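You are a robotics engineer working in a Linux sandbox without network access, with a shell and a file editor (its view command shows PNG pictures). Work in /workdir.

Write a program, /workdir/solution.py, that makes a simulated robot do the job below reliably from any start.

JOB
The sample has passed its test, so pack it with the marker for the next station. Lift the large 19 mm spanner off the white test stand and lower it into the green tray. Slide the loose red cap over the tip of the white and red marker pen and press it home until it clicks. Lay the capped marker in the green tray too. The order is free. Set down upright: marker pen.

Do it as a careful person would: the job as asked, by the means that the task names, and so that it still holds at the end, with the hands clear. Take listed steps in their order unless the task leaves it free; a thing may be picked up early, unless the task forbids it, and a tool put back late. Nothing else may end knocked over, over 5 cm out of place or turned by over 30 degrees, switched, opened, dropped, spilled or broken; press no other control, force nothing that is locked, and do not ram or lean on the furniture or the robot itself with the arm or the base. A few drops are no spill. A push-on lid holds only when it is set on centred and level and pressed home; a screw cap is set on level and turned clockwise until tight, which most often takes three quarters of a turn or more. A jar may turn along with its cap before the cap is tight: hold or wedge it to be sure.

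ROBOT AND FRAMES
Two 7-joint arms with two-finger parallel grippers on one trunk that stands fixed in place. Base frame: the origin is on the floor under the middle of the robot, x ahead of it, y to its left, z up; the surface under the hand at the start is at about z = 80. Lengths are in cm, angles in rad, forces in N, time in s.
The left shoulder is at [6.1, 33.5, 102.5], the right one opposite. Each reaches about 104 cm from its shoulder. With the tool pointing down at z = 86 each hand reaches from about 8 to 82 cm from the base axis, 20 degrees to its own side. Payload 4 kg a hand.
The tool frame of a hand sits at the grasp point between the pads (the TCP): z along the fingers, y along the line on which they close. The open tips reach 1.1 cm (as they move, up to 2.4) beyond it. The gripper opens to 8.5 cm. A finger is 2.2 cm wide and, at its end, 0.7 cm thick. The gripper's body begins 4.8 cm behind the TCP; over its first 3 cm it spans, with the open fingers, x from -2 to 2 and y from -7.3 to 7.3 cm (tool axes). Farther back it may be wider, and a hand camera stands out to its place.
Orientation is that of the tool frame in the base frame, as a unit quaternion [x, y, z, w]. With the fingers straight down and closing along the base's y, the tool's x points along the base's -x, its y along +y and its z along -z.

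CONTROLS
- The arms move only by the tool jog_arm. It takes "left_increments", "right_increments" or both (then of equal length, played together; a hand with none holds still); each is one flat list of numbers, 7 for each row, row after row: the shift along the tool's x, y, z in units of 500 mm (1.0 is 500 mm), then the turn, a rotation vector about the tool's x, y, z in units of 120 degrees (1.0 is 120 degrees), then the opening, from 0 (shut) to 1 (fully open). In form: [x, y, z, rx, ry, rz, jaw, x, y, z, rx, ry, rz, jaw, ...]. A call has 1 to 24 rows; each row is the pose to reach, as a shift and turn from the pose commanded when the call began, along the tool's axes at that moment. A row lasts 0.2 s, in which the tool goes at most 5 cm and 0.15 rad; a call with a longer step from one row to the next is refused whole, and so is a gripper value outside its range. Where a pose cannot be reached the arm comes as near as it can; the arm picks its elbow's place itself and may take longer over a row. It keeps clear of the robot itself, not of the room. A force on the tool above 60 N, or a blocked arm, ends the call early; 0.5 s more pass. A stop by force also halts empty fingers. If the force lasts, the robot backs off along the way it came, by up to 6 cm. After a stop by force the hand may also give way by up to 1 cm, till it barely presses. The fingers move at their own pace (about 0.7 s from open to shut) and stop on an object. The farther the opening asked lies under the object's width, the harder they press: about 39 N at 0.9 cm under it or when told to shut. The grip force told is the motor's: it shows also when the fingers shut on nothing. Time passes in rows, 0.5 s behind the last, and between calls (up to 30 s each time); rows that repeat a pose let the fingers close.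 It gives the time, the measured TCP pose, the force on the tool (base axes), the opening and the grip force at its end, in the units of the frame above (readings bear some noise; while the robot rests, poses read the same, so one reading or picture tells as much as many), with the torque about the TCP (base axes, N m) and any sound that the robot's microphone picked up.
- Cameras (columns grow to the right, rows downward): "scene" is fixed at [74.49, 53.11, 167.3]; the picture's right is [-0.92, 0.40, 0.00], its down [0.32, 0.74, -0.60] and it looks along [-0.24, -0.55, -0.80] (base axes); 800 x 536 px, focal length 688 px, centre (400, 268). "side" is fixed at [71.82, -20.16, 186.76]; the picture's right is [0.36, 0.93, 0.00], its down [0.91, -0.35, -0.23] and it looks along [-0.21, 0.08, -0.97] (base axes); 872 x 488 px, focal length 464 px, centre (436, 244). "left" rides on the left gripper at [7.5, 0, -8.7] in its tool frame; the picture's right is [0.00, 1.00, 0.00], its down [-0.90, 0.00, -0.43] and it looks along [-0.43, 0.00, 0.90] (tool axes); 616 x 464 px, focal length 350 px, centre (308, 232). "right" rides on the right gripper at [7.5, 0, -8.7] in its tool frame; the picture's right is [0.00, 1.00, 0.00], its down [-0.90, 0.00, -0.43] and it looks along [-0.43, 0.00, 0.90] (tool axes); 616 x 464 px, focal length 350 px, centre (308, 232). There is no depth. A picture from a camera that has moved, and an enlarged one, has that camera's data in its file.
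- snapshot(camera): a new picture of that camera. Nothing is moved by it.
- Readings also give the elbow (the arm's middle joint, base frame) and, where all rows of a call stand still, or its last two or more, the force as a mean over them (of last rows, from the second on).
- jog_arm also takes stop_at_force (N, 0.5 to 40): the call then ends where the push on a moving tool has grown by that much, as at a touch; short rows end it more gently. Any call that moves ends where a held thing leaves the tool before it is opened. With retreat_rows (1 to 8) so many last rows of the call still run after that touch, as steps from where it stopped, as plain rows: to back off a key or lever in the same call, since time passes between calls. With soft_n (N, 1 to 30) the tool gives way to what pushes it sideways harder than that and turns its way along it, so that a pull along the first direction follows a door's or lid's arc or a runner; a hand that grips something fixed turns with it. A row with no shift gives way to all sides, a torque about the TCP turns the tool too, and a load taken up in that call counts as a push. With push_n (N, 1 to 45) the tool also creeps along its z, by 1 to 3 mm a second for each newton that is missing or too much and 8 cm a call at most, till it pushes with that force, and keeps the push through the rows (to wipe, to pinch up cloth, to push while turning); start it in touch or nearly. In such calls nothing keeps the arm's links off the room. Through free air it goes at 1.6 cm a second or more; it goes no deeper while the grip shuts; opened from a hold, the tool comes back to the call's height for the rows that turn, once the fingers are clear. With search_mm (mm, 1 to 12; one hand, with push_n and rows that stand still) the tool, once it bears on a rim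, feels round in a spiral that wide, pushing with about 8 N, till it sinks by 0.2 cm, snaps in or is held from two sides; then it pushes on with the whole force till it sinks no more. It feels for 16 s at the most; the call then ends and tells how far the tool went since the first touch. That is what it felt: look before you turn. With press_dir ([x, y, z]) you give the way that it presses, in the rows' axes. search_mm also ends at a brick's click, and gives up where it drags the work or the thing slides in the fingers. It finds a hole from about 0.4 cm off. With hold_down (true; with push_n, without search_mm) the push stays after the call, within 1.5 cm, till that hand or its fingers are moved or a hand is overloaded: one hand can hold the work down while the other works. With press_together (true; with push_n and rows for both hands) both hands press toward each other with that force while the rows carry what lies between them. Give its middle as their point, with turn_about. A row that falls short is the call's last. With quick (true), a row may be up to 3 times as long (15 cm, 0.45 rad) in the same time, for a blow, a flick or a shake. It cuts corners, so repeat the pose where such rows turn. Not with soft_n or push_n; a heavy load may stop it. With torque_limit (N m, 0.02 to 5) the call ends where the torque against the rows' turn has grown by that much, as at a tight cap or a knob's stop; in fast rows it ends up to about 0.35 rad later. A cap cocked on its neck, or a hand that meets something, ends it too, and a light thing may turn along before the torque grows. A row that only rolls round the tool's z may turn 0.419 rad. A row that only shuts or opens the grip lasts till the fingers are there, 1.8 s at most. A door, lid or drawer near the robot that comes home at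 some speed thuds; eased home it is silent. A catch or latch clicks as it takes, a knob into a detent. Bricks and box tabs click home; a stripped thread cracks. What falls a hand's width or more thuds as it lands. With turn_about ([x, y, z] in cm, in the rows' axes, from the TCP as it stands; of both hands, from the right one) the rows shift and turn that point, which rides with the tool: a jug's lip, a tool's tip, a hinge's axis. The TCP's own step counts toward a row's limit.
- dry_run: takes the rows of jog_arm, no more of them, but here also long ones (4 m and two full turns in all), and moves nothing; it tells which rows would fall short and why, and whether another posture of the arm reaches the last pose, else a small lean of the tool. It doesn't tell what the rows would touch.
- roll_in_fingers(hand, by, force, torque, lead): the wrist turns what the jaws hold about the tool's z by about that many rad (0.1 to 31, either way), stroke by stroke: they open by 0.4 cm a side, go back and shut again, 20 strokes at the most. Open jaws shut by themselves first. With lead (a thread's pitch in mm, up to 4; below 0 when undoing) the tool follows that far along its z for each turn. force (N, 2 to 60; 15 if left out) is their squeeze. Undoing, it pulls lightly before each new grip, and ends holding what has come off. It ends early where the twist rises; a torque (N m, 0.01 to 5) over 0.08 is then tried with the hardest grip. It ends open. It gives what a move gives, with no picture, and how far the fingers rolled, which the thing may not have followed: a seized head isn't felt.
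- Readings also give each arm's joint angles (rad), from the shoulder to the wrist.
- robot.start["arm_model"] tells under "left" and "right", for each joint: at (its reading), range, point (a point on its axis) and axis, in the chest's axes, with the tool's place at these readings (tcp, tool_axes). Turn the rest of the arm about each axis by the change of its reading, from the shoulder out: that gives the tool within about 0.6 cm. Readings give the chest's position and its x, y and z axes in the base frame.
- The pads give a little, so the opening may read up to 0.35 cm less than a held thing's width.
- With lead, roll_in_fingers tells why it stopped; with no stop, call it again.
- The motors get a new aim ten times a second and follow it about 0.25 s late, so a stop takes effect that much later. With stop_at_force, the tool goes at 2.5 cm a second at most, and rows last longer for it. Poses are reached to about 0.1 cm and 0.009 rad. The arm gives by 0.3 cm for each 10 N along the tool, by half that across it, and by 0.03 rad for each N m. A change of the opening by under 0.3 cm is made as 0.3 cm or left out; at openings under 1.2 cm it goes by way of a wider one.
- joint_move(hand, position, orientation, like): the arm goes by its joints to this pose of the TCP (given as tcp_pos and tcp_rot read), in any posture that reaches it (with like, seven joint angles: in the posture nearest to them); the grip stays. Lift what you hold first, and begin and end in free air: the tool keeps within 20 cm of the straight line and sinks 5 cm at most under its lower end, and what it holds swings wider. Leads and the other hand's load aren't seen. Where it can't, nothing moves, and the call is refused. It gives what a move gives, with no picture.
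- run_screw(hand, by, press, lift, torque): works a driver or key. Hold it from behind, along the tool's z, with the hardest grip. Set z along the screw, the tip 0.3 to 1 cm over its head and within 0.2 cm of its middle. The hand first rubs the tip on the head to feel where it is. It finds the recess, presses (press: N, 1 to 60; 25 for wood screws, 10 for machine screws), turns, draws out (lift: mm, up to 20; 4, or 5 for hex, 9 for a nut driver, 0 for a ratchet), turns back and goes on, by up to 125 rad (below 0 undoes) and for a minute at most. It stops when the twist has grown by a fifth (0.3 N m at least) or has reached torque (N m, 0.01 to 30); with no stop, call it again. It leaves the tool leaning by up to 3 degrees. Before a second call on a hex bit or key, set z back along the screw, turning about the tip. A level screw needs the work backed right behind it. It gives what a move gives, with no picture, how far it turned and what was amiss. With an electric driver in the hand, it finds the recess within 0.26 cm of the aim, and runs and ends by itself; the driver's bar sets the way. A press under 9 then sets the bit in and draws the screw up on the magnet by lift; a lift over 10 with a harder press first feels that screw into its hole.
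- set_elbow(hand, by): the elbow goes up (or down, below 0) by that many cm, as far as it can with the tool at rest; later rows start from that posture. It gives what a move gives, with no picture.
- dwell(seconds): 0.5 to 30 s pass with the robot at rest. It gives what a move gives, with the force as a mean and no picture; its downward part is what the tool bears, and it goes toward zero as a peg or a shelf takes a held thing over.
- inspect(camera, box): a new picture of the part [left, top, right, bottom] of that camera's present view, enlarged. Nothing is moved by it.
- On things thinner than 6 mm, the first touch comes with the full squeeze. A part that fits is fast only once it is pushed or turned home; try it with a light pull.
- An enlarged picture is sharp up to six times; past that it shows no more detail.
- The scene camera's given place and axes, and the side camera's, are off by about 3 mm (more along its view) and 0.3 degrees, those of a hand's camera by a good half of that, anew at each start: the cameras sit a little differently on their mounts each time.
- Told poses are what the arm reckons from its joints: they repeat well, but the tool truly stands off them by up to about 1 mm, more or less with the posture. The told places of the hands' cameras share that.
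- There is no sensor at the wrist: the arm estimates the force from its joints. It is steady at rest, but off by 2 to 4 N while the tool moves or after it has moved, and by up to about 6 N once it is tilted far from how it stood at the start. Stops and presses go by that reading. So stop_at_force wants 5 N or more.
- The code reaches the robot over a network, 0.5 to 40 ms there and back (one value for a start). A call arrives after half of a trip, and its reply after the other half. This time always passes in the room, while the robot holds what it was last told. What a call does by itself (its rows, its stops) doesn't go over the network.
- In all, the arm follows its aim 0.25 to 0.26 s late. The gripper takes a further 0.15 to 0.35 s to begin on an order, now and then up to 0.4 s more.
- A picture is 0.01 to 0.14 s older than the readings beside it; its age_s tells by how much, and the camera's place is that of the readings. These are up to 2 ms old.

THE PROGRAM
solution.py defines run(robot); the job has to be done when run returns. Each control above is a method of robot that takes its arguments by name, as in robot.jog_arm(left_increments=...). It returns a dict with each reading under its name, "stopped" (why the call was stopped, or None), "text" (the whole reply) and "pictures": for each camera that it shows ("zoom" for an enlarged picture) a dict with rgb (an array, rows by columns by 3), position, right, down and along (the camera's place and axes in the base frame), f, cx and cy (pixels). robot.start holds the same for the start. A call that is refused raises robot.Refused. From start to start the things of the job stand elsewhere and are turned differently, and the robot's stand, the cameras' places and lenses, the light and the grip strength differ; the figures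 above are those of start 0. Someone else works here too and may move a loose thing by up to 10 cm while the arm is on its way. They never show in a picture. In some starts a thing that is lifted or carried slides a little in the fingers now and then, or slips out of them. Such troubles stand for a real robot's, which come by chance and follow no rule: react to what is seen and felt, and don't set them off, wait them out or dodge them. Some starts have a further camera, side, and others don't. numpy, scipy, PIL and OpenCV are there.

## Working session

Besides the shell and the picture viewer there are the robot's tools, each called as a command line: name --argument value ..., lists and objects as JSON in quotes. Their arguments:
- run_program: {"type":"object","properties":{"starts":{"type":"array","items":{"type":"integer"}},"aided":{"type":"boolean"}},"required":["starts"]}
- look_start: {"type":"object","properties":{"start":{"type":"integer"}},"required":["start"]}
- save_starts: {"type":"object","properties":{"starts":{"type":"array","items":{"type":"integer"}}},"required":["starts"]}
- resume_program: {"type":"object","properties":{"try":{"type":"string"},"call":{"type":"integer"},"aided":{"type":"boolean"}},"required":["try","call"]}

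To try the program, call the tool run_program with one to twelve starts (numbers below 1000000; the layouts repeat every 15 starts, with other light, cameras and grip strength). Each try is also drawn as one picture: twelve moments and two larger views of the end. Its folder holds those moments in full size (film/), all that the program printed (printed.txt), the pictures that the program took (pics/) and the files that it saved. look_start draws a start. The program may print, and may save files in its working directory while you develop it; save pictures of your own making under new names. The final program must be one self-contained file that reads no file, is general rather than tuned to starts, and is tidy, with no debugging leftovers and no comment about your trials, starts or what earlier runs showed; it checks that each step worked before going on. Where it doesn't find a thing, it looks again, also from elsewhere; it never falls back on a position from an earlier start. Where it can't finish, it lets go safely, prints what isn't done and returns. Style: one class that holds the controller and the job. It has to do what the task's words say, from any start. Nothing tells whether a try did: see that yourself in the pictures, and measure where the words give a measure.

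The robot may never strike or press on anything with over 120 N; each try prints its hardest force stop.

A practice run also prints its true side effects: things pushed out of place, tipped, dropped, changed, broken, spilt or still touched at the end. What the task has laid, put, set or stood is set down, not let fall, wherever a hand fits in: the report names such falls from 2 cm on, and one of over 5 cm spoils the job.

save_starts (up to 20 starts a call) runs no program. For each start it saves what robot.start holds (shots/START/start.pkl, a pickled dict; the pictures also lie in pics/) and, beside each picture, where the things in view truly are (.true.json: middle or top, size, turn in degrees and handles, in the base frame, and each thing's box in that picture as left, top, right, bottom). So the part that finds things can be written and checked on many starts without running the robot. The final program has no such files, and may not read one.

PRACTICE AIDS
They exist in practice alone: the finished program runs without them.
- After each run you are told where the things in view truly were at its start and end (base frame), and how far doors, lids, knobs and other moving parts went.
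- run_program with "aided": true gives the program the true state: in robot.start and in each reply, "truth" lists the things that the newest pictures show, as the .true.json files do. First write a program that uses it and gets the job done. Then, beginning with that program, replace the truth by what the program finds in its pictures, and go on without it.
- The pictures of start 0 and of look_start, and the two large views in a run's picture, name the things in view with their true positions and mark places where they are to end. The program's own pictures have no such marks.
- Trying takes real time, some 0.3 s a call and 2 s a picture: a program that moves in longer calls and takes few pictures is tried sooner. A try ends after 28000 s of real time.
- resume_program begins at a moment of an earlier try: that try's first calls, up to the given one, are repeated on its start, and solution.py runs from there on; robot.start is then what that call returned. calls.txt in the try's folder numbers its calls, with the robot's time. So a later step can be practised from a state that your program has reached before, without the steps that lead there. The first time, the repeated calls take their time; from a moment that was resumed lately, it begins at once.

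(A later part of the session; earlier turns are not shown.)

```bash
cd /workdir; cat src/b_job.py
```

```text
class Packer:
    """The controller and the job. A step that doesn't work out raises RuntimeError."""

    def __init__(self, robot):
        self.robot = robot
        self.now = robot.start
        self.opening = {hand: min(self.now[hand + "_width"], OPEN) for hand in SIDE}
        self.chest = pose(self.now["chest position"])
        self.chest[:3, :3] = np.transpose(self.now["chest axes"])
        self.arms = self.now["arm_model"]
        self.shoulder = {hand: carried(self.chest, np.array(self.arms[hand]["point"]))[1] for hand in SIDE}
        self.first_pictures = {name: prepared(p) for name, p in self.now["pictures"].items()}
        self.first_tools = {hand: self.tool(hand) for hand in SIDE}
        self.held = dict.fromkeys(SIDE)     # hand -> the name of what it holds
        self.grip = {}                      # hand -> that thing's pose in the tool's frame
        self.rests = {}                     # name -> pose, of the things whose place is known
        self.lost = {}                      # name -> where it was last, of the others
        self.missing = []                   # a name for each search that was in vain
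        self.set_down = set()               # what was set down by hand, rather than let fall
        self.failed = []                    # poses, of tools and things, that didn't work out
        self.capped = False
        self.clicked = False
        self.face_down = False              # whether the spanner was last seen upside down
        self.pad = None                     # the top of the test stand's pad
        self.bare = None                    # map of the bare bench
        self.front = None                   # x of its front edge
        self.field = None                   # distances to the things that stand on it

    # ---- Moving ----

    def tool(self, hand):
        turn = Rotation.from_quat(self.now[hand + "_tcp_rot"]).as_rotvec()
        return pose(self.now[hand + "_tcp_pos"], turn)

    def tool_at(self, hand, joints):
        """The tool's pose at these joint angles."""
        arm, change = self.arms[hand], self.chest
        for angle, point, axis in zip(np.subtract(joints, arm["at"]), arm["point"], arm["axis"]):
            change = change @ pose(point, np.multiply(angle, axis)) @ inv(pose(point))
        return change @ inv(self.chest) @ self.first_tools[hand]

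    def held_pose(self, hand):
        return self.tool(hand) @ self.grip[hand]

    def pinched(self, hand):
        """The place along the held thing at which the pads hold it."""
        return carried(inv(self.grip[hand]), PINCH[None])[0, 0]

    def load(self, hand, tools):
        """Points of the held thing, for each pose of the tool."""
        return carried(tools @ self.grip[hand], thing_balls(self.held[hand])[:, :3])

    def rows(self, hand, path):
        steps = inv(self.tool(hand)) @ np.array(path)
        turns = Rotation.from_matrix(steps[:, :3, :3]).as_rotvec()
        for before, turn in zip(turns, turns[1:]):
            if norm(turn - before) > np.pi:     # keep counting past a half turn
                turn -= 2 * np.pi * unit(turn)
        jaws = np.full((len(steps), 1), self.opening[hand] / OPEN)
        rows = np.hstack([steps[:, :3, 3] / 50, turns / np.radians(120), jaws])
        return {hand + "_increments": rows.ravel().tolist()}

    def jog(self, hand, path, **options):
        """Play a path, a pose a row. Returns why it was stopped, if it was."""
        for first in range(0, len(path), 22):
            rows = path[first:first + 22]
            self.now = self.robot.jog_arm(**self.rows(hand, rows), **options)
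            heard = "".join(self.now["text"].split("heard")[1:])
            self.clicked |= "snap" in heard or "click" in heard
            self.check_holds()
            if self.now["stopped"]:
                return self.now["stopped"]
            distance, angle = gap_between(self.tool(hand), rows[-1])
            if "out of reach" in self.now["text"] and (distance > 0.7 or angle > 3):
                return "out of reach"
        return None

    def check_holds(self):
        for hand, name in self.held.items():
            if name and self.now[hand + "_width"] < 0.8:
                self.held[hand] = None
                self.lost[name] = self.held_pose(hand)[:3, 3]
                raise RuntimeError(f"the {name} slipped out of the {hand} hand")

    def follow(self, hand, path):
        """Play a path; if it is stopped, come a little way back along it."""
        passed = np.vstack([[self.tool(hand)], path])
        trouble = self.jog(hand, path)
        if trouble:
            reached = np.argmin(np.add(*gap_between(self.tool(hand), passed)))
            self.jog(hand, self.line(hand, self.tool(hand), passed[max(reached - 3, 0)], 1.2))
            raise RuntimeError(f"the {hand} arm didn't get there ({trouble})")

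    def posture(self, hand, tools):
        """With the elbow up: the arm's stretch, the wrist's bend, roll and lift, the upper arm's lean."""
        arm = backed(tools, HAND)[..., :3, 3] - self.shoulder[hand]
        stretch, line = norm(arm, axis=-1, keepdims=True), unit(arm)
        cosine = np.clip((FOREARM ** 2 + stretch ** 2 - UPPER_ARM ** 2) / (2 * FOREARM * stretch), -1, 1)
        up, sine = unit(Z - line * line[..., 2:]), np.sqrt(1 - cosine ** 2)
        forearm = line * cosine - up * sine
        x, y, z = np.einsum("...ji,...j->i...", tools[..., :3, :3], forearm)
        lift = (tools[..., :3, 2] * (line * sine + up * cosine)).sum(axis=-1) / np.hypot(np.hypot(x, y), 0.1)
        lean = ((arm - FOREARM * forearm) * unit(line * (1, 1, 0))).sum(axis=-1) / UPPER_ARM
        return stretch[..., 0], np.arccos(np.clip(z, -1, 1)), -SIDE[hand] * np.arctan2(y, x), lift, lean

    def strain(self, hand, tools):
        """A cost that grows toward the limits of the arm, and as its wrist comes near the bench."""
        stretch, bend, roll, lift, lean = self.posture(hand, tools)
        excess = [(stretch - 66) / 7, (40 - stretch) / 5, (bend - 1.75) / 0.3, (0.45 - bend) / 0.25,
                  (abs(roll) - 1.6) / 1.5, (abs(roll) - 2.3) / 0.35, (lift - 0.3) / 0.2, (0.3 - lean) / 0.2,
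                  (BENCH + 15 - backed(tools, HAND)[..., 2, 3]) / 3]
        beyond = (stretch > 71.8) | (bend > 2.0) | (abs(roll) > 2.85)
        return (np.maximum(excess, 0) ** 2).sum(axis=0) + BARRED * beyond

    def line(self, hand, start, end, pace):
        """Poses along a straight line; the hand rolls the way round that its wrist allows."""
        lean = swing(start[:3, 2], end[:3, 2])
        rest = inv(pose(turn=lean) @ start) @ end
        short = np.arctan2(rest[1, 0], rest[0, 0])
        unturned = gap_between(start, self.tool(hand))[1] < 5
        wrist = self.now[hand + "_joint angles"][6] if unturned else self.posture(hand, start)[2]
        paths = []
        for roll in (short, short - np.copysign(2 * np.pi, short)):
            turn = np.hypot(norm(lean), roll)
            count = max(norm(end[:3, 3] - start[:3, 3]) / pace, turn / min(pace / 20, 0.125))
            shares = np.linspace(0, 1, int(count) + 2)[1:, None]
            paths.append(pose(turn=shares * lean) @ start @ pose(turn=shares * roll * Z))
            paths[-1][:, :3, 3] = start[:3, 3] + shares * (end - start)[:3, 3]
            if abs(roll) < 0.3 or abs(np.unwrap([wrist, *self.posture(hand, paths[-1])[2]])[-1]) < np.pi + 0.01:
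                return paths[-1]
        return paths[0]

    def move(self, hand, goal, pace=1.2):
        self.follow(hand, self.line(hand, self.tool(hand), goal, pace))

    def feel(self, hand, goal, pace=0.5):
        """Move straight toward the goal until something is touched. Returns the way left."""
        for _ in range(3):
            start = self.tool(hand)
            if not self.jog(hand, self.line(hand, start, goal, pace), stop_at_force=6):
                return 0.0
            rest = gap_between(self.tool(hand), goal)[0]
            if rest < 1 or gap_between(start, self.tool(hand))[0] < 0.6:
                break
        return rest

    def set_opening(self, hand, opening):
        self.opening[hand] = opening
        self.jog(hand, [self.tool(hand)])

    # ---- Keeping clear ----

    def tray_depth(self, points):
        """How far inside the tray's inner walls points are, seen from above."""
        if "tray" not in self.rests:
            return np.full(points.shape[:-1], -99.0)
        local = carried(inv(self.rests["tray"]), points)
        return (TRAY[:2] - TRAY_WALL - abs(local[..., :2])).min(axis=-1)

    def room(self, points):
        """The distance from points to what stands fixed on the bench."""
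        if self.field is None:
            return np.full(points.shape[:-1], 99.0)
        cells = np.moveaxis(points - (*AREA[0], BENCH + 0.5), -1, 0)
        room = ndimage.map_coordinates(self.field, cells, order=1, mode="nearest")
        return np.maximum(room, self.tray_depth(points) + 1)

    def loose_balls(self, without=None):
        return [moved(thing, thing_balls(name))
                for name, thing in self.rests.items() if name in LYING and name != without]

    def balls(self, hand, opening=None):
        """The hand and what it holds as balls in the tool's frame."""
        balls = hand_balls(opening or max(self.opening[hand], self.now[hand + "_width"]))
        if self.held[hand]:
            balls = np.vstack([balls, moved(self.grip[hand], thing_balls(self.held[hand]))])
        return balls

    def clearance(self, points, without=None, others=()):
        """The distance from points to all that is on the bench, but for one thing, and to other balls."""
        wall = np.hypot(abs(self.tray_depth(points) + TRAY_WALL / 2) - TRAY_WALL / 2,
                        np.maximum(points[..., 2] - BENCH - TRAY[2], 0))
        room = np.min([wall, self.room(points), points[..., 1] - RIGHTMOST], axis=0)
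        others = [*others, *self.loose_balls(without)]
        if self.pad is not None:
            others.append(STAND + (*self.pad, 0))
        for balls in others:
            gaps = cdist(points.reshape(-1, 3), balls[:, :3]) - balls[:, 3]
            room = np.minimum(room, gaps.min(axis=1).reshape(room.shape))
        return room

    def crowding(self, hand, tools, opening=None, target=None, low=False, alone=False):
        """By how much the hand at each pose lacks its margin to the things round it.

        The target is not kept clear of, nor is the other arm if alone; low lets the hand
        come down to the bench.
        """
        balls, mate = self.balls(hand, opening), OTHER[hand]
        points = carried(tools, balls[:, :3])
        wrist = backed(self.tool(mate), HAND)[:3, 3]
        arm = [moved(self.tool(mate), self.balls(mate)) + (0, 0, 0, 1),
               np.linspace((*wrist, 8), (*self.now[mate + "_elbow"], 8), 5)]
        room = np.minimum(self.clearance(points, target, () if alone else arm),
                          points[..., 2] - BENCH + low * MARGIN)
        return np.maximum(MARGIN - (room - balls[:, 3]).min(axis=-1), 0)

    def ways(self, hand, goal):
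        """Paths up, over and down to the goal; they may swerve, and turn and raise a long load on the way."""
        def through(*poses):
            return np.vstack([self.line(hand, a, b, pace) for a, b in zip(poses, poses[1:])])

        start = self.tool(hand)
        pace = 2.0 if self.held[hand] else 3.2
        twists, arches = [(0, 0)], [0]
        if self.held[hand] == "spanner":
            twists += [(20, 20), (-20, -20), (40, 40), (-40, -40), (25, 60), (-25, -60)]
            arches += [6]
        for rise in (0, 2, 4, 6, 8, 11, 14, 18, 23):
            height = min(start[2, 3], goal[2, 3]) + rise
            first, last = (raised(end, max(height - end[2, 3], 0)) for end in (start, goal))
            up, over, down = through(start, first), through(first, last), through(last, goal)
            yield np.vstack([up, over, down])
            thirds = over[[len(over) // 4, len(over) * 2 // 3]]
            aside = np.cross((last - first)[:3, 3], Z)
            for swerve, twist, arch in product((0, 0.12, -0.12, 0.25, -0.25), twists, arches):
                if any((swerve, *twist, arch)) and len(over) > 3:
                    bends = turned(Z, twist) @ thirds
                    bends[:, :3, 3] = thirds[:, :3, 3] + swerve * aside + arch * Z
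                    yield np.vstack([up, through(first, *bends, last), down])
            if not self.held[hand] and rise in (0, 11):
                yield np.vstack([up, through(first, self.home(hand), goal)])

    def by_edge(self, points):
        """By how much each set of points, or its middle, is too near the bench's front edge."""
        ahead = points[..., 0] - self.front
        return np.maximum(np.maximum(11 - ahead.mean(axis=-1), 5 - ahead.min(axis=-1)), 0)

    def hazard(self, hand, path):
        """A cost for carrying a load high, near the bench's edge or over things it could sag or fall on."""
        load = self.load(hand, path)
        below = load * (1, 1, 0) + (BENCH + 8) * Z
        over_things = np.maximum(8 - self.room(below).min(axis=1), 1.5 * self.near("pen", below, 4))
        by_edge = self.by_edge(load) * (self.tray_depth(load.mean(axis=1)) < 3)
        costs = 0.04 * np.maximum(over_things, 0) ** 2 + 0.06 * by_edge ** 2
        if self.held[hand] == "spanner":
            sagged = load - norm(load - carried(path, PINCH[None]), axis=-1, keepdims=True) / 4 * Z
            room = np.minimum(self.clearance(sagged), sagged[..., 2] - self.ground(load))
            costs += 0.3 * np.maximum(1.5 - room.min(axis=1), 0) ** 2
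        return 0.5 * load[..., 2].max() + costs.sum()

    def home(self, hand):
        return pose((50, 26 * SIDE[hand], BENCH + 30)) @ turned(X, 180)

    def route(self, hand, goal, onward=(), careful=True):
        """The best path to the goal that the arm can follow; careful ones touch nothing."""
        ends = np.array([self.tool(hand), goal])
        at_ends = self.crowding(hand, ends)
        options = []
        for path in self.ways(hand, goal):
            places = path[:, :3, 3]
            crowding = self.crowding(hand, path)
            allowed = ((cdist(places, ends[:, :3, 3]) < 8) * at_ends).max(axis=1) + 0.2
            if careful and (crowding > np.maximum(allowed, MARGIN - 0.3)).any():
                continue
            cost = (3 * (crowding ** 2).sum() + 3 * (self.strain(hand, path) >= BARRED).sum()
                    + 0.03 * norm(np.diff(places, axis=0), axis=1).sum())
            if self.held[hand]:
                cost += self.hazard(hand, path)
            options.append((cost, path))
        options.sort(key=lambda option: option[0])
        for _, path in options[:2] + options[4:12:6]:
            picks = np.unique(np.linspace(0, len(path) - 1, 23).round().astype(int))
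            if "short" not in self.robot.dry_run(**self.rows(hand, [*path[picks], *onward]))["text"]:
                return path
        return None
< truncated lines 278-805 >
...R[hand]
        hover = TRAY[2] + 2.5 if in_tray else 3.5
        for looks in range(4):
            if in_tray:
                self.find("tray")
            before = self.tool(hand)
            spots, costs = self.tray_spots(hand) if in_tray else self.bench_spots(hand)
            tools = spots @ inv(self.grip[hand])
            if name == "spanner":       # turning it takes much room
                costs += (gap_between(before, tools)[1] / 55) ** 2
            index = self.approach(hand, tools, raised(tools, hover), costs + 1 + tools[:, 2, 2] - looks)
            if index is None:
                return False
            if looks and gap_between(before, self.tool(hand))[0] < 2.5:
                break
            if in_tray and not self.held[mate]:
                self.watch(mate, self.rests["tray"][:3, 3] + 4 * Z)
            pictures = self.look(self.held_pose(hand)[:3, 3], 26 if in_tray else 17)
            if name != "cap":
                self.look_in_hand(hand, pictures)
            tray = self.rests.get("tray")
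            if in_tray and self.look_for("tray", pictures):
                # Half hidden by the arm, it shows whether it has moved rather than exactly where it is.
                distance, angle = gap_between(tray, self.rests.pop("tray"))
                if distance < 2 and angle < 5:
                    self.rests["tray"] = tray
        # Fingers that reach past the thing touch down before it does.
        balls = moved(tools[index], self.balls(hand))
        goal = raised(tools[index], BENCH + in_tray * TRAY_FLOOR - (balls[:, 2] - balls[:, 3]).min())
        if self.feel(hand, raised(goal, 1.5)) > 0.3 or self.feel(hand, raised(goal, -2), 0.15) > 3.2:
            self.failed.append(tools[index])
            self.move(hand, raised(goal, hover))
            if in_tray:
                self.rests.pop("tray", None)
            raise RuntimeError(f"the {name} met something on its way down")
        if not stands(spots[index]):
            self.move(hand, raised(self.tool(hand), 0.2))
        self.rests[name] = spots[index]
        self.set_down.add(name)
        self.let_go(hand, STANDOFF if in_tray else 6)
        if in_tray:
            self.look_for(name)
        return True

    def lower(self, hand):
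        """Set the held thing down on whatever is below it."""
        self.feel(hand, raised(self.tool(hand), BENCH - self.tool(hand)[2, 3]))
        self.lost[self.held[hand]] = self.held_pose(hand)[:3, 3]
        self.let_go(hand)

    def fetch(self, hand, name):
        """Get a thing into a hand; the other hand brings it nearer if need be."""
        mate = OTHER[hand]
        if self.held[hand] == name or self.held[mate] != name and self.pick(hand, name):
            return
        brought = (self.held[mate] == name or self.pick(mate, name)) and self.put(mate)
        if not (brought and self.pick(hand, name)):
            raise RuntimeError(f"the {name} is out of reach")

    # ---- Working with both hands ----

    def workplaces(self):
        """A few places on the open bench between the arms, the best first, each with its worth."""
        cells, free = self.open_bench()
        worth = np.minimum(free, 11) - 0.15 * norm(cells[..., :2] - (55, 0), axis=-1)
        for _ in range(4):
            best = np.unravel_index(worth.argmax(), worth.shape)
            yield cells[best], worth[best]
            worth[norm(cells - cells[best], axis=-1) < 5] = -BARRED

    def turn_spanner_over(self):
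        """Pass the spanner from the left hand to the right one, which grips it from its other face."""
        self.fetch("left", "spanner")
        self.park("right")
        place, _ = next(self.workplaces())
        height, heading, dip, roll = np.array(list(product(
            (13, 16, 19, 22), range(-30, 31, 15), range(0, 31, 10), range(0, 360, 15)))).T
        tools = pose(place + np.outer(height, Z)) @ turned(Z, heading) @ turned(X, 90 + dip) @ turned(Z, roll)
        station, lean, flipped = np.array(list(product((-4.5, 4.5), range(-40, 41, 10), (0, 180)))).T
        grasps = pose(np.outer(station, X)) @ turned(Y, lean) @ turned(Z, flipped) @ pose(-1.2 * Z)
        grasps = pose(inv(self.grip["left"])[0, 3] * X) @ grasps
        taking = tools[:, None] @ self.grip["left"] @ grasps
        costs = (2 * self.strain("right", taking) + 4 * (1 + taking[..., 2, 2]) + (lean / 30) ** 2).min(axis=1)
        if self.approach("left", tools, tools, costs + height / 6 - dip / 15) is None:
            raise RuntimeError("there is no room for turning the spanner over")
        self.look_in_hand("left", self.look(self.held_pose("left")[:3, 3], 17))
        spanner = self.held_pose("left")
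        grasps = spanner @ grasps
        self.opening["right"] = 5.0
        index = self.approach("right", grasps, backed(grasps, STANDOFF), (lean / 30) ** 2, alone=True)
        if index is None or self.feel("right", grasps[index]) > 0.7:
            raise RuntimeError("the right hand doesn't get at the spanner")
        self.seize("right", "spanner", spanner @ turned(X, 180))
        self.let_go("left", STANDOFF)
        self.park("left")

    def meeting(self):
        """A pose for the marker low over the open bench, and the cap's roll about it."""
        rolls = turned(X, np.arange(0, 360, 15))
        marker_tool, cap_tool = inv(self.grip["right"]), pose((CAP_HOME, 0, 0)) @ inv(self.grip["left"])
        # Cameras at right angles see the joint best, and the hands must not meet.
        right = moved(marker_tool, hand_balls(4.0))
        lefts = [moved(tool, hand_balls(1.8)) for tool in rolls @ cap_tool]
        gaps = np.array([(cdist(right[:, :3], left[:, :3]) - right[:, 3:] - left[:, 3]).min() for left in lefts])
        pairs = 6 * rolls[:, 1, 1] ** 2 + 3 * np.maximum(2 - gaps, 0) ** 2
        steps = np.arange(len(rolls))
        stroke = pose(np.outer((0, 3.5, 7), X))[:, None]
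        options = []
        for (place, worth), height, heading, rise in product(
                self.workplaces(), (7, 9, 12), range(60, 121, 15), (20, 35, 45, 55)):
            markers = pose(place + height * Z) @ turned(Z, heading) @ turned(Y, -rise) @ pose(-3 * X) @ rolls
            costs = {}
            for hand, tools in (("right", markers[None] @ marker_tool), ("left", markers @ stroke @ cap_tool)):
                crossed = np.maximum(18 - SIDE[hand] * (backed(tools, HAND)[..., 1, 3] - place[1]), 0) / 8
                costs[hand] = (self.strain(hand, tools) + 2 * (1 + tools[..., 2, 2]) ** 2 + crossed ** 2
                               + 30 * self.crowding(hand, tools, alone=True) ** 2 + self.misgiving(tools)
                               + self.crowding(hand, raised(tools, -2), alone=True) ** 2).max(axis=0)
            total = costs["right"][:, None] + costs["left"][(steps[:, None] + steps) % len(rolls)] + pairs
            roll, apart = np.unravel_index(total.argmin(), total.shape)
            options.append((total.min() + height / 6 - worth / 3, markers[roll], rolls[apart]))
        return min(options, key=lambda option: option[0])[1:]

    def cap_goal(self, roll, along):
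        """The left tool's pose that puts the cap on the marker's axis, so far along it."""
        return self.held_pose("right") @ roll @ pose((along, 0, 0)) @ inv(self.grip["left"])

    def cap_on_marker(self):
        """The cap's pose in the marker's frame."""
        return inv(self.held_pose("right")) @ self.held_pose("left")

    def sight_joint(self):
        """Let each hand's camera measure, against its own part, how the other part sits in its pads."""
        span = {"left": CAP_FRONT, "right": np.inf}
        for hand in ("right", "left"):
            mate, pictures = OTHER[hand], [self.snapshot(hand)]
            own, other = self.held_pose(hand), self.held_pose(mate)
            found = fit(self.held[hand], own, pictures, (0.4, 0.2, 0, 0, 0, 0), 0.25, up_to=span[hand])
            along, aside, _ = (inv(own) @ found)[:3, 3]
            seen = self.slid(mate, pictures, span[mate])
            if seen is None:
                return False
            seen = pose(-aside * own[:3, 1]) @ seen
            if hand == "right":
                self.note_grip(hand, own @ pose(along * X))
            else:
                seen = seen @ pose((inv(seen) @ other)[0, 3] * X)
            self.note_grip(mate, seen)
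        return True

    def align(self, roll):
        """Bring the cap's mouth just before the nib, on the marker's axis. Returns whether it is there."""
        for gap in (2.2, 1.3, 1.3, 1.3, 1.3, 1.3):
            self.move("left", self.cap_goal(roll, CAP_AT_NIB + gap))
            if self.sight_joint():
                cap = self.cap_on_marker()
                offset = norm((cap[:3, 3] + ROUND["cap"][0][0] * cap[:3, 0])[1:])
                if gap < 2 and offset < 0.15 and norm(cap[1:3, 0]) < np.radians(3):
                    self.move("left", self.cap_goal(roll, CAP_AT_NIB + 0.5))
                    return True
        return False

    def press_cap(self, roll):
        """Slide the cap on and press it, harder each time. Returns whether it has clicked home."""
        self.clicked = False
        for tries in range(4):
            if not self.align(roll) and tries < 2:
                continue
            self.feel("left", self.cap_goal(roll, CAP_HOME - 0.3), 0.25)
            push = dict(push_n=18 + 4 * tries, press_dir=(-self.grip["left"][:3, 0]).tolist())
            short = self.cap_on_marker()[0, 3] - CAP_HOME
            if short < 1:
                self.jog("left", [self.tool("left")] * 10, **push)
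            elif tries and short < 2.5:
                self.jog("left", [self.tool("left")] * 10, search_mm=3, **push)
            if self.clicked:
                break
            self.move("left", self.cap_goal(roll, CAP_AT_NIB + 3))
            self.look_in_hand("right")
            if self.pinched("right") > BELOW_CAP:
                break
        return self.clicked

    def cap_marker(self):
        marker, roll = self.meeting()
        self.make_way("left", marker[:3, 3] - 8 * Y)
        self.failed.append(marker @ inv(self.grip["right"]))
        self.go("right", self.failed[-1])
        self.look_in_hand("right")
        if self.pinched("right") > BELOW_CAP:
            self.put("right")
            raise RuntimeError("the marker has slid too far between the fingers")
        self.go("left", self.cap_goal(roll, CAP_AT_NIB + 4))
        if not self.press_cap(roll):
            self.empty_hands()
            raise RuntimeError("the cap doesn't click home")
        self.capped = True
        self.held["left"] = "pen"
        self.grip["left"] = self.grip["left"] @ pose((-CAP_HOME, 0, 0))
        self.let_go("right")
        self.look_in_hand("left")
        self.park("right")

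    # ---- The job ----

    def packed(self, name):
        if name not in self.set_down or name not in self.rests:
            return False
        thing = self.rests[name]
        points = carried(thing, thing_balls(name)[:, :3])
        settled = stands(thing) if name == "pen" else points[:, 2].max() < BENCH + 2.5
        return settled and self.tray_depth(points).min() > -0.3

    def pack_pen(self):
        if not self.capped:
            self.fetch("left", "cap")
            self.fetch("right", "marker")
            self.fetch("left", "cap")
            if all(self.held.values()):
                self.cap_marker()
        if self.capped:
            self.fetch("left", "pen")
            if not (self.put("left", True) or self.put("left")):
                raise RuntimeError("there is no place for the marker")

    def pack_spanner(self):
        """On the test stand it can't be gripped where it balances, so it goes by way of the bench."""
        if "spanner" not in self.held.values():
            self.find("spanner")
            hands = ("right", "left") if self.rests["spanner"][2, 3] > PLATE_TOP else ("left", "right")
            if not any(self.pick(hand, "spanner") for hand in hands):
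                raise RuntimeError("the spanner is out of reach")
        hand = "left" if self.held["left"] == "spanner" else "right"
        if not (hand == "left" and self.put(hand, True) or self.put(hand)):
            raise RuntimeError("there is no place for the spanner")

    def check_tray(self):
        """See where the tray, the pen and the spanner are now, and which face of the spanner is up."""
        self.find("tray")
        self.park("right")
        middle = self.rests["tray"][:3, 3] + 4 * Z
        if not self.held["left"]:
            self.watch("left", middle, (42, 52))
        pictures = self.look(middle, 22)
        for name in ("tray", "pen", "spanner"):
            if name in self.rests and not self.look_for(name, pictures):
                self.find(name)
        if pictures and self.packed("spanner"):
            up, down = match("jaw", self.rests["spanner"] @ turned(X, (0, 180)), pictures)
            self.face_down = down > up + 0.08

    def attempt(self, step, *arguments):
        """Do a step; if it fails, tell why and draw the empty hands back."""
        try:
            step(*arguments)
        except (RuntimeError, self.robot.Refused) as trouble:
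            print(f"Setback: {trouble}.")
            if step != self.draw_back:
                self.attempt(self.draw_back)

    def draw_back(self):
        for hand in SIDE:
            if not self.held[hand] and self.tool(hand)[2, 3] < BENCH + 8:
                self.move(hand, backed(self.tool(hand), 6))

    def empty_hands(self):
        for hand in SIDE:
            for step in (self.put, self.put, self.put, self.lower):
                if self.held[hand]:
                    self.attempt(step, hand)

    def work(self):
        self.survey()
        for _ in range(4):
            if self.face_down:
                self.face_down = False
                self.attempt(self.turn_spanner_over)
            for step, name, *parts in ((self.pack_pen, "pen", "cap", "marker"), (self.pack_spanner, "spanner")):
                for _ in range(12):
                    if not self.packed(name) and max(map(self.missing.count, (name, *parts, "tray"))) < 2:
                        self.attempt(step)
                self.empty_hands()
            self.attempt(self.check_tray)
            if self.packed("pen") and self.packed("spanner") and not self.face_down:
                break
        for hand in SIDE:
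            self.attempt(self.park, hand)
        undone = [text for text, done in (("the cap is not on the marker", self.capped),
                                          ("the marker does not stand in the tray", self.packed("pen")),
                                          ("the spanner does not lie in the tray", self.packed("spanner")),
                                          ("the spanner is upside down", not self.face_down))
                  if not done]
        print("Not done: " + "; ".join(undone) + "." if undone else "Done.")


def run(robot):
    Packer(robot).work()
```

```bash
cd /workdir; sed -n 276,560p src/b_job.py
```

```text
                return path
        return None

    def take_posture(self, hand, joints):
        """Move by the joints. Returns whether there was a way."""
        goal = self.tool_at(hand, joints)
        try:
            self.now = self.robot.joint_move(
                hand=hand, position=goal[:3, 3].tolist(), like=list(map(float, joints)),
                orientation=Rotation.from_matrix(goal[:3, :3]).as_quat().tolist())
        except self.robot.Refused:
            return False
        self.check_holds()
        return True

    def unwind(self, hand):
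        """Go to the plain posture: at once or else in steps, with the shoulder raised until there is room."""
        if self.take_posture(hand, PLAIN_POSTURE):
            return
        for arch in (0.1, 0.3, 0.5):
            steps = np.linspace(self.now[hand + "_joint angles"], PLAIN_POSTURE, 21)
            steps[:, 1] -= arch * np.sin(np.linspace(0, np.pi, len(steps)))
            tools = np.array([self.tool_at(hand, joints) for joints in steps])
            if not self.crowding(hand, raised(tools, -7)).any():
                if all(self.take_posture(hand, joints) for joints in steps[4::4]):
                    return

    def untwist(self, hand):
        """Take a twisted arm high over the bench and into a plain posture. Returns whether it moved."""
        joints = abs(np.array(self.now[hand + "_joint angles"]))
        if joints[[0, 2, 4, 6]].max() < (1.8 if self.held[hand] else 0.8):
            return False
        tool = self.tool(hand)
        shift = (self.home(hand) - tool)[:3, 3]
        for aloft in (pose(shift) @ tool, raised(tool, max(shift[2], 0))):
            path = self.route(hand, aloft)
            if path is not None:
                self.follow(hand, path)
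                self.unwind(hand)
                return True
        return False

    def go(self, hand, goal):
        path = self.route(hand, goal)
        if path is None and self.untwist(hand):
            path = self.route(hand, goal)
        if path is None and not self.held[hand]:
            path = self.route(hand, goal, careful=False)
        if path is None:
            raise RuntimeError(f"the {hand} hand has no free way")
        self.follow(hand, path)

    def misgiving(self, tools):
        """A cost for being like poses that didn't work out."""
        gaps = [gap_between(failed, tools) for failed in self.failed]
        return sum(4 * np.exp(-(distance / 2) ** 2 - (angle / 15) ** 2) for distance, angle in gaps)

    def approach(self, hand, tools, standoffs, costs, **clearance):
        """Go to the standoff of the best of these poses. Returns its index, or None if none is good."""
        distance, angle = gap_between(self.tool(hand), standoffs)
        costs = (costs + self.strain(hand, tools) + self.strain(hand, standoffs) / 3
                 + self.misgiving(tools) + distance / 200 + angle / 400)
        best = np.argsort(costs)[:1500]
        for share, weight in ((0, 2), (0.3, 1), (0.6, 1), (1, 1)):
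            passing = tools[best] + share * (standoffs[best] - tools[best])
            costs[best] += weight * self.crowding(hand, passing, low=True, **clearance) ** 2
        best = best[np.argsort(costs[best])]
        best = best[costs[best] <= BEARABLE]
        best = [best[rank] for rank in (0, 1, 4, 12, 30, 70) if rank < len(best)]
        for last_try in (False, True):
            for index in best:
                path = self.route(hand, standoffs[index], [tools[index]])
                if path is not None:
                    self.follow(hand, path)
                    return index
            if last_try or not (best and self.untwist(hand)):
                return None

    def make_way(self, hand, point):
        """Take a hand out of the way of the other one, which is to work at the point."""
        if not self.held[hand]:
            self.park(hand)
        elif SIDE[hand] * (self.tool(hand)[1, 3] - point[1]) < 17:
            ahead, aside, up = np.array(list(product((7, 11, 15), (19, 23, 28), (6, 9, 13, 19)))).T
            tools = np.tile(self.tool(hand), (len(up), 1, 1))
            tools[:, :3, 3] = np.column_stack([self.front + ahead, point[1] + SIDE[hand] * aside, BENCH + up])
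            self.approach(hand, tools, tools, up / 6 + abs(ahead - 12) / 8 + abs(aside - 23) / 8)

    # ---- Looking ----

    def camera(self, hand):
        """The present place and lens of a hand's camera."""
        first = self.first_pictures[hand]
        change = self.tool(hand) @ inv(self.first_tools[hand])
        return dict(first, position=carried(change, first["position"][None])[0],
                    axes=change[:3, :3] @ first["axes"])

    def snapshot(self, camera):
        return prepared(self.robot.snapshot(camera=camera)["pictures"][camera])

    def look(self, point, radius, hands=SIDE):
        """Pictures of the point's surroundings from each hand's camera that has it in view."""
        pictures = []
        for hand in hands:
            camera = self.camera(hand)
            if not in_view(camera, point):
                continue
            size, pixel = camera["rgb"].shape[1::-1], project(camera, point)
            half = radius * camera["f"] / norm(point - camera["position"])
            if half > size[1] / 2.5:
                pictures.append(self.snapshot(hand))
            else:
                box = np.clip([pixel - half, pixel + half], 0, size).astype(int).ravel().tolist()
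                pictures.append(prepared(self.robot.inspect(camera=hand, box=box)["pictures"]["zoom"]))
        return pictures

    def aiming(self, hand, eye, target):
        """The tool's pose at which its camera looks from the eye at the target."""
        along = unit(np.subtract(target, eye))
        right = unit(np.cross(along, Z + unit((eye - self.shoulder[hand]) * (1, 1, 0))))
        first = self.first_pictures[hand]
        wanted, known = pose(eye), pose(first["position"])
        wanted[:3, :3] = np.column_stack([right, np.cross(along, right), along])
        known[:3, :3] = first["axes"]
        return wanted @ inv(known) @ self.first_tools[hand]

    def take_post(self, hand, eye, target):
        """Bring an empty hand's camera to a lookout given for the left side."""
        mirror = (1, SIDE[hand], 1)
        goal = self.aiming(hand, np.multiply(eye, mirror), np.multiply((*target, BENCH), mirror))
        if gap_between(self.tool(hand), goal)[0] > 1:
            self.opening[hand] = OPEN
            self.go(hand, goal)

    def park(self, hand):
        if not self.held[hand]:
            self.take_post(hand, *PARKING)

    def watch(self, hand, point, distances=(33, 42, 52, 62), leans=(10, 22, 35, 50), sides=range(0, 360, 30),
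              unlike=()):
        """Point an empty hand's camera at the point: near, steeply, in clear sight, unlike these pictures."""
        distance, lean, side = np.array(list(product(distances, leans, sides))).T
        eyes = point + distance[:, None] * (turned(Z, side) @ turned(Y, lean))[:, :3, 2]
        tools = np.array([self.aiming(hand, eye, point) for eye in eyes])
        crossed = np.maximum(24 - SIDE[hand] * (eyes[:, 1] - self.tool(OTHER[hand])[1, 3]), 0)
        sights = point + unit(eyes - point)[:, None] * np.arange(3, 15, 0.5)[:, None]
        costs = distance / 20 + lean / 40 + crossed / 3 + 5 * (self.clearance(sights).min(axis=1) < 0.6)
        for picture in unlike:
            costs += np.maximum(0.5 - norm(unit(eyes - point) - unit(picture["position"] - point), axis=1), 0) * 30
        self.opening[hand] = OPEN
        return self.approach(hand, tools, tools, costs) is not None

    def sweep(self, posts):
        """Pictures from the empty hands at each of these lookouts and from their parking places."""
        pictures = []
        for hand in SIDE:
            if not self.held[hand]:
                for eye, target in (*posts, PARKING):
                    self.attempt(self.take_post, hand, eye, target)
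                    pictures.append(self.snapshot(hand))
        return pictures

    def ground(self, points):
        """The height of the highest known surface below each point."""
        depth = self.tray_depth(points)
        level = BENCH + TRAY_FLOOR * (depth > 0)
        off = 0 if self.pad is None else norm((points - self.pad)[..., :2], axis=-1)
        for top, over in ((PLATE_TOP, off < 12), (PAD_TOP, off < PAD_RADIUS + 1.3),
                          (BENCH + TRAY[2], abs(depth + TRAY_WALL / 2) < 0.8)):
            level[over & (points[..., 2] > top - 0.5)] = top
        return level

    def covered(self, points):
        """Which points lie on the bench under something."""
        return (self.room(points) < 0) & (points[..., 2] < BENCH + 2.5)

    def can_rest(self, name, poses):
        """At which poses the thing is on the bench, not inside anything and, if tilted, borne by something."""
        points = carried(poses, thing_balls(name)[:, :3])
        buried = self.room(points) < -0.3
        in_plate = (self.room(points * (1, 1, 0)) < -1.2) & (abs(points[..., 2] - PLATE_TOP + 1) < 0.8)
        aloft = points[..., 2] > points[..., 2].min(axis=1, keepdims=True) + 0.7
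        touching = (self.clearance(points, name) < 2.2) | (points[..., 2] - self.ground(points) < 0.9)
        borne = (aloft & touching).any(axis=1) & (buried.mean(axis=1) < 0.3) & (in_plate.sum(axis=1) < 2)
        on_bench = (poses[:, 0, 3] > self.front - 2) | (self.tray_depth(poses[:, :3, 3]) > 0)
        return on_bench & np.where(propped(poses), borne, buried.mean(axis=1) < 0.7)

    def refined(self, name, guess, pictures):
        """The resting pose near a guess that fits the pictures best, and how well it does."""
        if name == "tray":
            found = fit(name, guess, pictures, (2.5, 2.5, 0, 0, 0, 8), 2.0)
            return found, match(name, found[None], pictures, 0.5)[0]
        points = carried(guess, thing_balls(name)[:, :3])
        low = points[points[:, 2].argmin()]
        height = self.ground(low[None] if abs(guess[2, 0]) > 0.01 else points).max() + LYING[name]
        guess = raised(guess, height - low[2])
        frame = pose((*low[:2], height) if propped(guess) else guess[:3, 3],
                     np.arctan2(-guess[0, 1], guess[1, 1]) * Z)
        spread = (0.4, 0.4, 0, 0, 4 * propped(guess), 0 if stands(guess) else 8 if name == "cap" else 3)
        found = fit(name, guess, pictures, spread, frame=frame, covered=self.covered)
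        score = match(name, found[None], pictures, 0.15, covered=self.covered)[0]
        if propped(guess):
            rise = np.sign(guess[2, 0]) * found[2, 0] * np.ptp(thing_balls(name)[:, 0])
            score *= 0.85 * (rise > 1.2 and self.can_rest(name, found[None])[0])
        return found, score

    def candidates(self, name, pictures, area):
        """The few most likely poses, each unlike the others, of the thing in the area.

        As heights are unknown, a small thing must be wholly in view, and mostly in two pictures.
        """
        poses = np.array(guesses(name, pictures, area)).reshape(-1, 4, 4)
        if name != "tray":
            views = sum(in_view(picture, carried(poses, thing_balls(name)[:, :3])) for picture in pictures)
            poses = poses[(views > 0).all(axis=1) & ((views > 1).mean(axis=1) > 0.4)]
            poses = poses[~propped(poses) if self.field is None else self.can_rest(name, poses)]
        slack = 2.0 if name == "tray" else 0.35
        scores = [match(name, poses[i:i + 2000], pictures, slack, covered=self.covered)
                  for i in range(0, len(poses), 2000)]
        poses = poses[np.argsort(-np.concatenate([[], *scores]))]
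        chosen = []
        for rest in (poses[~propped(poses)], poses[propped(poses)]):
            for _ in range(4):
                if len(rest):
                    chosen.append(rest[0])
                    distance, angle = gap_between(rest[0], rest)
                    rest = rest[(distance > 1.2) | (angle > 12)]
        return chosen

    def search(self, name, pictures, area=AREA):
        """Note where the pictures show the thing at rest: where it was, or else in the area.

        Returns whether they do.
        """
        def likelihood(found):
            unseen = self.covered(carried(found[0], OUTLINES[name][0])).mean()
            return found[1] * (1.3 - unseen) / (8 + self.misgiving(found[0]))

        best, score, known = None, 0, self.rests.pop(name, None)
        if known is not None:
            self.lost[name] = known[:3, 3]
            if pictures:
                best, score = self.refined(name, known, pictures)
        if len(pictures) > (name != "tray") and score < 1.4 * SEEN[name]:
            fits = [self.refined(name, guess, pictures) for guess in self.candidates(name, pictures, area)]
            other, other_score = max(fits, key=likelihood, default=(None, 0))
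            if score < max(SEEN[name], 0.75 * other_score):
                best, score = other, other_score
        if score >= SEEN[name]:
            self.rests[name] = best
        return name in self.rests

    def look_for(self, name, pictures=None):
        """Search round the place where the thing was last. Returns whether it is there."""
        point = self.rests[name][:3, 3] if name in self.rests else self.lost[name]
        area = point[:2] + np.array([[-25], [25]])
        return self.search(name, pictures or self.look(point, 20), area)

    def find(self, name):
        """Make sure that the thing's place is known, looking from elsewhere if need be."""
        if name in self.rests:
            return
        if name in self.lost:
            point = self.lost[name] = np.append(self.lost[name][:2], BENCH + 2)
            for hand in sorted(SIDE, key=lambda hand: -SIDE[hand] * point[1]):
                if not self.held[hand]:
                    if name != "tray":
                        self.make_way(OTHER[hand], point)
                    pictures = []
                    while len(pictures) < 3 and self.watch(hand, point, (38, 46, 56), unlike=pictures):
                        pictures.append(self.snapshot(hand))
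                    if self.look_for(name, pictures):
                        return
        for posts in (POSTS[:1], POSTS[1:]):
            if self.search(name, self.sweep(posts)):
                return
        self.missing.append(name)
        raise RuntimeError(f"the {name} wasn't found")

    def find_mouth(self, hand):
        """Look along the lying cap to tell its open end from its closed one."""
        cap = self.rests["cap"]
        heading = np.degrees(np.arctan2(cap[1, 0], cap[0, 0]))
        sides = heading + np.add.outer((0, 180), (0, -15, 15, -30, 30)).ravel()
        if not self.watch(hand, cap[:3, 3], (22, 28, 36, 46), (45, 55), sides):
```

```bash
cd /workdir; sed -n 560,808p src/b_job.py
```

```text
        if not self.watch(hand, cap[:3, 3], (22, 28, 36, 46), (45, 55), sides):
            raise RuntimeError("the cap's ends can't be seen")
        pictures = self.look(cap[:3, 3], 6, [hand])
        if not self.look_for("cap", pictures):
            self.failed.append(self.tool(hand))
            raise RuntimeError("the cap isn't where it was")
        cap = self.rests["cap"]
        if not stands(cap):
            if (pictures[0]["position"] - cap[:3, 3]) @ cap[:3, 0] > 0:
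                cap = cap @ turned(Z, 180)
            self.rests["cap"] = cap if hollowness(cap, pictures[0]) > 0.25 else cap @ turned(Z, 180)

    def slid(self, hand, pictures, up_to=np.inf):
        """The pose that the held thing has slid to between the pads, or None if it isn't seen."""
        name, guess, across = self.held[hand], self.held_pose(hand), self.tool(hand)[:3, 1]
        pads = guess @ pose(self.pinched(hand) * X)
        pads[:3, 1:3] = np.column_stack([across, np.cross(pads[:3, 0], across)])
        fits = np.array([fit(name, pads @ turned(Y, pivot) @ inv(pads) @ guess, pictures,
                             (size, 0.1, 0.6 * size, 0, 8 * size, 0.4), size / 2, pads, up_to=up_to)
                         for size, pivot in ((0.25, 0), (0.7, 0), (0.45, 12), (0.45, -12), (1.4, 0))])
        between = norm(carried(inv(fits) @ self.tool(hand), PINCH[None])[:, 0, 1:], axis=1) < 1.5
        likely = between * (1 - (gap_between(guess, fits)[1] / 50) ** 2)
        scores = likely * match(name, fits, pictures, 0.1, up_to)
        return fits[np.argmax(scores > 0.9 * scores.max())] if scores.max() > 0.7 * SEEN[name] else None

    def note_grip(self, hand, thing):
        """Note the held thing's pose, brought into the plane midway between the pads."""
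        grip = inv(self.tool(hand)) @ thing
        grip[:3, :3] = pose(turn=swing(grip[:3, 0], unit(grip[:3, 0] * (1, 0, 1))))[:3, :3] @ grip[:3, :3]
        grip[1, 3] = 0
        if self.held[hand] in ROUND:
            grip[:3, 1] = -np.copysign(Y, grip[0, 0])
            grip[:3, 2] = np.cross(grip[:3, 0], grip[:3, 1])
        self.grip[hand] = grip

    def look_in_hand(self, hand, pictures=None):
        """Measure the held thing's pose anew. Returns whether it is seen."""
        thing = self.slid(hand, pictures or [self.snapshot(hand)])
        if thing is not None:
            self.note_grip(hand, thing)
        return thing is not None

    def survey(self):
        """Find the things of the job and map what else stands on the bench."""
        pictures = [self.first_pictures[hand] for hand in SIDE] + self.sweep(POSTS[:1])
        for name in ("tray", "cap", "marker", "spanner"):
            if not self.search(name, pictures):
                self.attempt(self.find, name)
        spanner = self.rests.get("spanner")
        if spanner is not None and spanner[2, 3] > PLATE_TOP:
            self.pad = np.append(spanner[:2, 3] + BALANCE * spanner[:2, 0], PAD_TOP)
        self.map_bench(pictures + [self.snapshot(name) for name in self.first_pictures if name not in SIDE])

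    def map_bench(self, pictures):
        """Carve away all the space through which the bare bench or the tray is seen."""
        cells = level_grid(1.0, BENCH)[:, :, 0]
        small = np.vstack(self.loose_balls("spanner") or [(55, 0, BENCH)])[:, :2]
        off = cdist(cells.reshape(-1, 3)[:, :2], small).min(axis=1).reshape(cells.shape[:2])
        seeds = off < 4
        for _ in range(2):
            masks = [bare_pixels(picture, cells[seeds]) for picture in pictures]
            self.bare = seen_through(pictures, masks, cells) | (off < 2.5)
            self.front = cells[np.argmax(self.bare.sum(axis=1) > 15), 0, 0]
            by_tray = (abs(self.tray_depth(cells) + 7) < 4) & (abs(cells[..., 0] - self.front - 10) < 7)
            seeds = ndimage.binary_erosion(self.bare) | by_tray
        if "tray" in self.rests:
            masks = [mask | tray_pixels(picture, self.rests["tray"]) for picture, mask in zip(pictures, masks)]
        voxels = level_grid(1.0, BENCH + np.arange(CLUTTER) + 0.5)
        filled = np.cumprod(~seen_through(pictures, masks, voxels), axis=2).astype(bool)
        filled[~filled[:, :, 2] | (off < 2.5) | (cells[..., 0] < self.front + 2)] = False
        filled[self.tray_depth(cells) > -2] = False
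        if self.pad is not None:
            by_spanner = (abs(carried(inv(self.rests["spanner"]), cells)[..., :2]) < (17, 8)).all(axis=-1)
            filled[by_spanner, int(PLATE_TOP - BENCH - 1):] = False
        self.bare = ndimage.binary_closing(self.bare, iterations=2) & ~filled[:, :, 0]
        self.bare |= (self.tray_depth(cells) > -2) & (cells[..., 0] >= self.front)
        filled = np.pad(filled, ((0, 0), (0, 0), (0, 15)))
        outside, inside = ndimage.distance_transform_edt(~filled), ndimage.distance_transform_edt(filled)
        self.field = outside - inside + filled - 0.5

    def open_bench(self):
        """A map of how far each place on the bench is from its edge and from anything on it."""
        cells = level_grid(1.0, BENCH)[:, :, 0]
        free = self.bare & (self.tray_depth(cells) < -1)
        for balls in self.loose_balls():
            free &= (cdist(cells.reshape(-1, 3)[:, :2], balls[:, :2]).min(axis=1) > 1.5).reshape(free.shape)
        return cells, ndimage.distance_transform_edt(free)

    # ---- Picking up and setting down ----

    def grasps(self, name):
        """Tool poses from which the resting thing can be gripped, and what speaks against each."""
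        thing = self.rests[name]
        down = turned(X, 180)
        if stands(thing):
            heading, lean = np.array(list(product(range(0, 360, 15), range(-45, 46, 5)))).T
            tools = thing @ pose((ROUND[name][-1][1] - 1.3, 0, 0)) @ turned(Y, 90) @ turned(Z, heading)
            return backed(tools @ turned(Y, lean) @ down, 1.1), ((lean - 15) / 16) ** 2
        stations, best_station, best_lean, heading_costs = LYING_GRASPS[name]
        station, flipped, lean, roll = np.array(list(product(
            stations, (0, 1), range(-45, 46, 5), range(-32, 33, 8)))).T
        tools = (thing @ pose(np.outer(station, X)) @ turned(X, roll) @ turned(Y, lean)
                 @ turned(Z, 180 * flipped) @ down)
        # The tips go as far past the thing's axis as the ground below allows.
        deeper = 0.7 * propped(thing)
        headroom = np.minimum(tools[:, 2, 3] - self.ground(tools[:, :3, 3]), 1.7 + deeper) - 0.1
        tilt = abs(tools[:, 2, :3])
        past = np.minimum((headroom - 1.1 * tilt[:, 0] - 1.6 * tilt[:, 1]) / tilt[:, 2], 1.2 + deeper)
        bite = past + 0.55 * np.tan(np.radians(abs(lean)))
        astride_wall = np.prod(self.tray_depth(carried(tools, np.outer((-1.4, 1.4), Y))), axis=1) < 0
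        costs = (((station - best_station) / 3) ** 2 + ((lean - best_lean) / 22) ** 2 + (roll / 16) ** 2
                 + (np.maximum(0.6 - bite, 0) / 0.3) ** 2 + np.take(heading_costs, flipped.astype(int)))
        return tools @ pose(np.outer(past - finger_tip(1.7), Z)), costs + BARRED * astride_wall

    def close_in(self, hand, name, grasp, looks):
        """Come down to just over the thing, with up to two looks. Returns the grasp, or None if it moved."""
        for look, standoff in enumerate((STANDOFF, 4.5)):
            if look:
                self.opening[hand] = 4.0
                self.move(hand, backed(grasp, standoff))
            if look < looks:
                before = self.rests[name]
                if not self.search(name, self.look(before[:3, 3], 20, [hand])):
                    return None
                distance, angle = gap_between(before, self.rests[name])
                if distance > 1.2 or angle > 8:
                    return None
                if look and name == "spanner":      # from so near, its ends are out of view
                    self.rests[name] = before
                grasp = self.rests[name] @ inv(before) @ grasp
        return grasp

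    def pick(self, hand, name):
        """Lift a thing. Returns False if this hand has no good way to grip it."""
        if self.held[hand] and not self.put(hand):
            raise RuntimeError(f"the {hand} hand isn't free")
        if self.now[hand + "_joint angles"][5] < 0:     # a wrist that is bent backward has little play
            self.untwist(hand)
        for looks in (2, 2, 2, 1, 1, 0):
            self.find(name)
            self.make_way(OTHER[hand], self.rests[name][:3, 3])
            if name == "cap" and hand == "left" and not stands(self.rests[name]):
                self.find_mouth(hand)
            tools, costs = self.grasps(name)
            self.opening[hand] = 6.5
            index = self.approach(hand, tools, backed(tools, STANDOFF), costs, opening=3.0, target=name)
            if index is None:
                return False
            grasp = self.close_in(hand, name, tools[index], looks)
            if grasp is not None:
                break
            self.move(hand, backed(tools[index], STANDOFF))
        thing = self.rests.pop(name)
        self.lost[name] = thing[:3, 3]
        self.set_down.discard(name)
        self.failed += [thing, grasp]
        crowding = self.crowding(hand, grasp[None], 4.0, name, low=True)[0]
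        self.opening[hand] = max(4.0 - 2 * crowding, 2.6)
        self.move(hand, backed(grasp, 4.5))
        rest = self.feel(hand, grasp)
        if rest > 0.7:
            raise RuntimeError(f"the fingers met something on their way to the {name}")
        self.move(hand, backed(grasp, rest + 0.15 * (rest > 0)))
        self.seize(hand, name, thing)
        del self.failed[-2:]
        self.lift(hand)
        return True

    def seize(self, hand, name, thing):
        """Shut the fingers on the thing at this pose."""
        opening = self.opening[hand]
        self.set_opening(hand, 0.0)
        if not 1.0 < self.now[hand + "_width"] < 2.3:
            self.set_opening(hand, opening)
            raise RuntimeError(f"the {hand} hand didn't get hold of the {name}")
        self.held[hand] = name
        self.note_grip(hand, thing)

    def lift(self, hand):
        """Raise the gripped thing, after drawing it out from under whatever may overhang it."""
        way, heading = np.array(list(product(range(9), range(0, 360, 15)))).T
        tools = pose(way[:, None] * turned(Z, heading)[:, :3, 0] + 0.3 * Z) @ self.tool(hand)
        load = self.load(hand, tools)
        room = self.room(load).min(axis=1)
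        if room[0] < 0.8 and load[0, :, 2].max() < BENCH + 2:
            costs = way / 4 + 2 * np.maximum(2 - room, 0) ** 2 + self.crowding(hand, tools, low=True) ** 2
            self.feel(hand, tools[costs.argmin()])
        level, rise = load[0, :, 2].min(), 2.5
        for _ in range(3):
            self.move(hand, raised(self.tool(hand), rise), 0.6)
            if self.held[hand] != "spanner" or level < PLATE_TOP or not self.look_in_hand(hand):
                break
            # An end that has sagged must come free of the test stand as well.
            rise = min(level + 2.2 - self.load(hand, self.tool(hand))[:, 2].min(), 3)
            if rise < 1:
                break

    def let_go(self, hand, way=6):
        self.held[hand] = None
        self.set_opening(hand, 4.0)
        self.move(hand, backed(self.tool(hand), way))

    def bench_spots(self, hand):
        """Poses for the held thing on the open bench within reach of both hands, with costs."""
        name = self.held[hand]
        cells, free = self.open_bench()
        places = cells[::2, ::2][free[::2, ::2] > 2.5]
        along_fingers = -self.grip[hand][2, 0]
        if name in ("cap", "pen") and along_fingers > (0.8 if name == "cap" else 0.3):
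            rest = pose((0, 0, -ROUND[name][0][0])) @ turned(Y, -90)
        else:
            rest = pose((0, 0, LYING[name]))
        spots = (pose(places)[:, None] @ turned(Z, np.arange(0, 360, 15)) @ rest).reshape(-1, 4, 4)
        points = carried(spots, thing_balls(name)[:, :3])
        room = ndimage.map_coordinates(free, np.moveaxis(points[..., :2] - AREA[0], -1, 0), order=1).min(axis=1)
        far = [np.maximum(norm((spots[:, :3, 3] - shoulder)[:, :2], axis=1) - 63, 0) / 4
               for shoulder in self.shoulder.values()]
        costs = np.maximum(6 - room, 0) ** 2 / 8 + self.by_edge(points) ** 2 / 12 + np.square(far).sum(axis=0)
        return spots, costs + BARRED * (room < 1)

    def near(self, name, points, distance):
        """By how much each set of points comes nearer than that to a thing, seen from above."""
        if name not in self.rests:
            return 0
        balls = moved(self.rests[name], thing_balls(name))
        gaps = norm(points[..., None, :2] - balls[:, :2], axis=-1) - balls[:, 3]
        return np.maximum(distance - gaps.min(axis=(-2, -1)), 0)

    def tray_spots(self, hand):
        """Poses in the tray, with costs: the pen upright in a corner, the spanner across it."""
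        floor = raised(self.rests["tray"], TRAY_FLOOR)
        if self.held[hand] == "pen":
            corners = np.array(list(product((-1, 1), (-1, 1), [0]))) * (TRAY - 3.8)
            spots = floor @ pose(corners)[:, None] @ turned(Z, np.arange(0, 360, 15)) @ turned(Y, -90)
            spots = raised(spots.reshape(-1, 4, 4), -ROUND["pen"][0][0])
            overhang = np.maximum(self.front + 2 - spots[:, 0, 3], 0)
            aside = (spots[:, 1, 3] - floor[1, 3]) / 30
            return spots, 1 - aside + 2 * overhang + self.near("spanner", spots[:, None, :3, 3], 4) ** 2
        spots = floor @ turned(Z, np.arange(0, 360, 2)) @ pose((-0.2, 0, LYING["spanner"]))
        points = carried(spots, OUTLINES["spanner"][0])
        room = self.tray_depth(points).min(axis=1)
        return spots, 6 * (room.max() - room) + BARRED * (room < 0.8) + self.near("pen", points, 5) ** 2

    def put(self, hand, in_tray=False):
        """Set the held thing down. Returns False if this hand can't reach a good place for it."""
        name, mate = self.held[hand], OTHER[hand]
        hover = TRAY[2] + 2.5 if in_tray else 3.5
        for looks in range(4):
            if in_tray:
```

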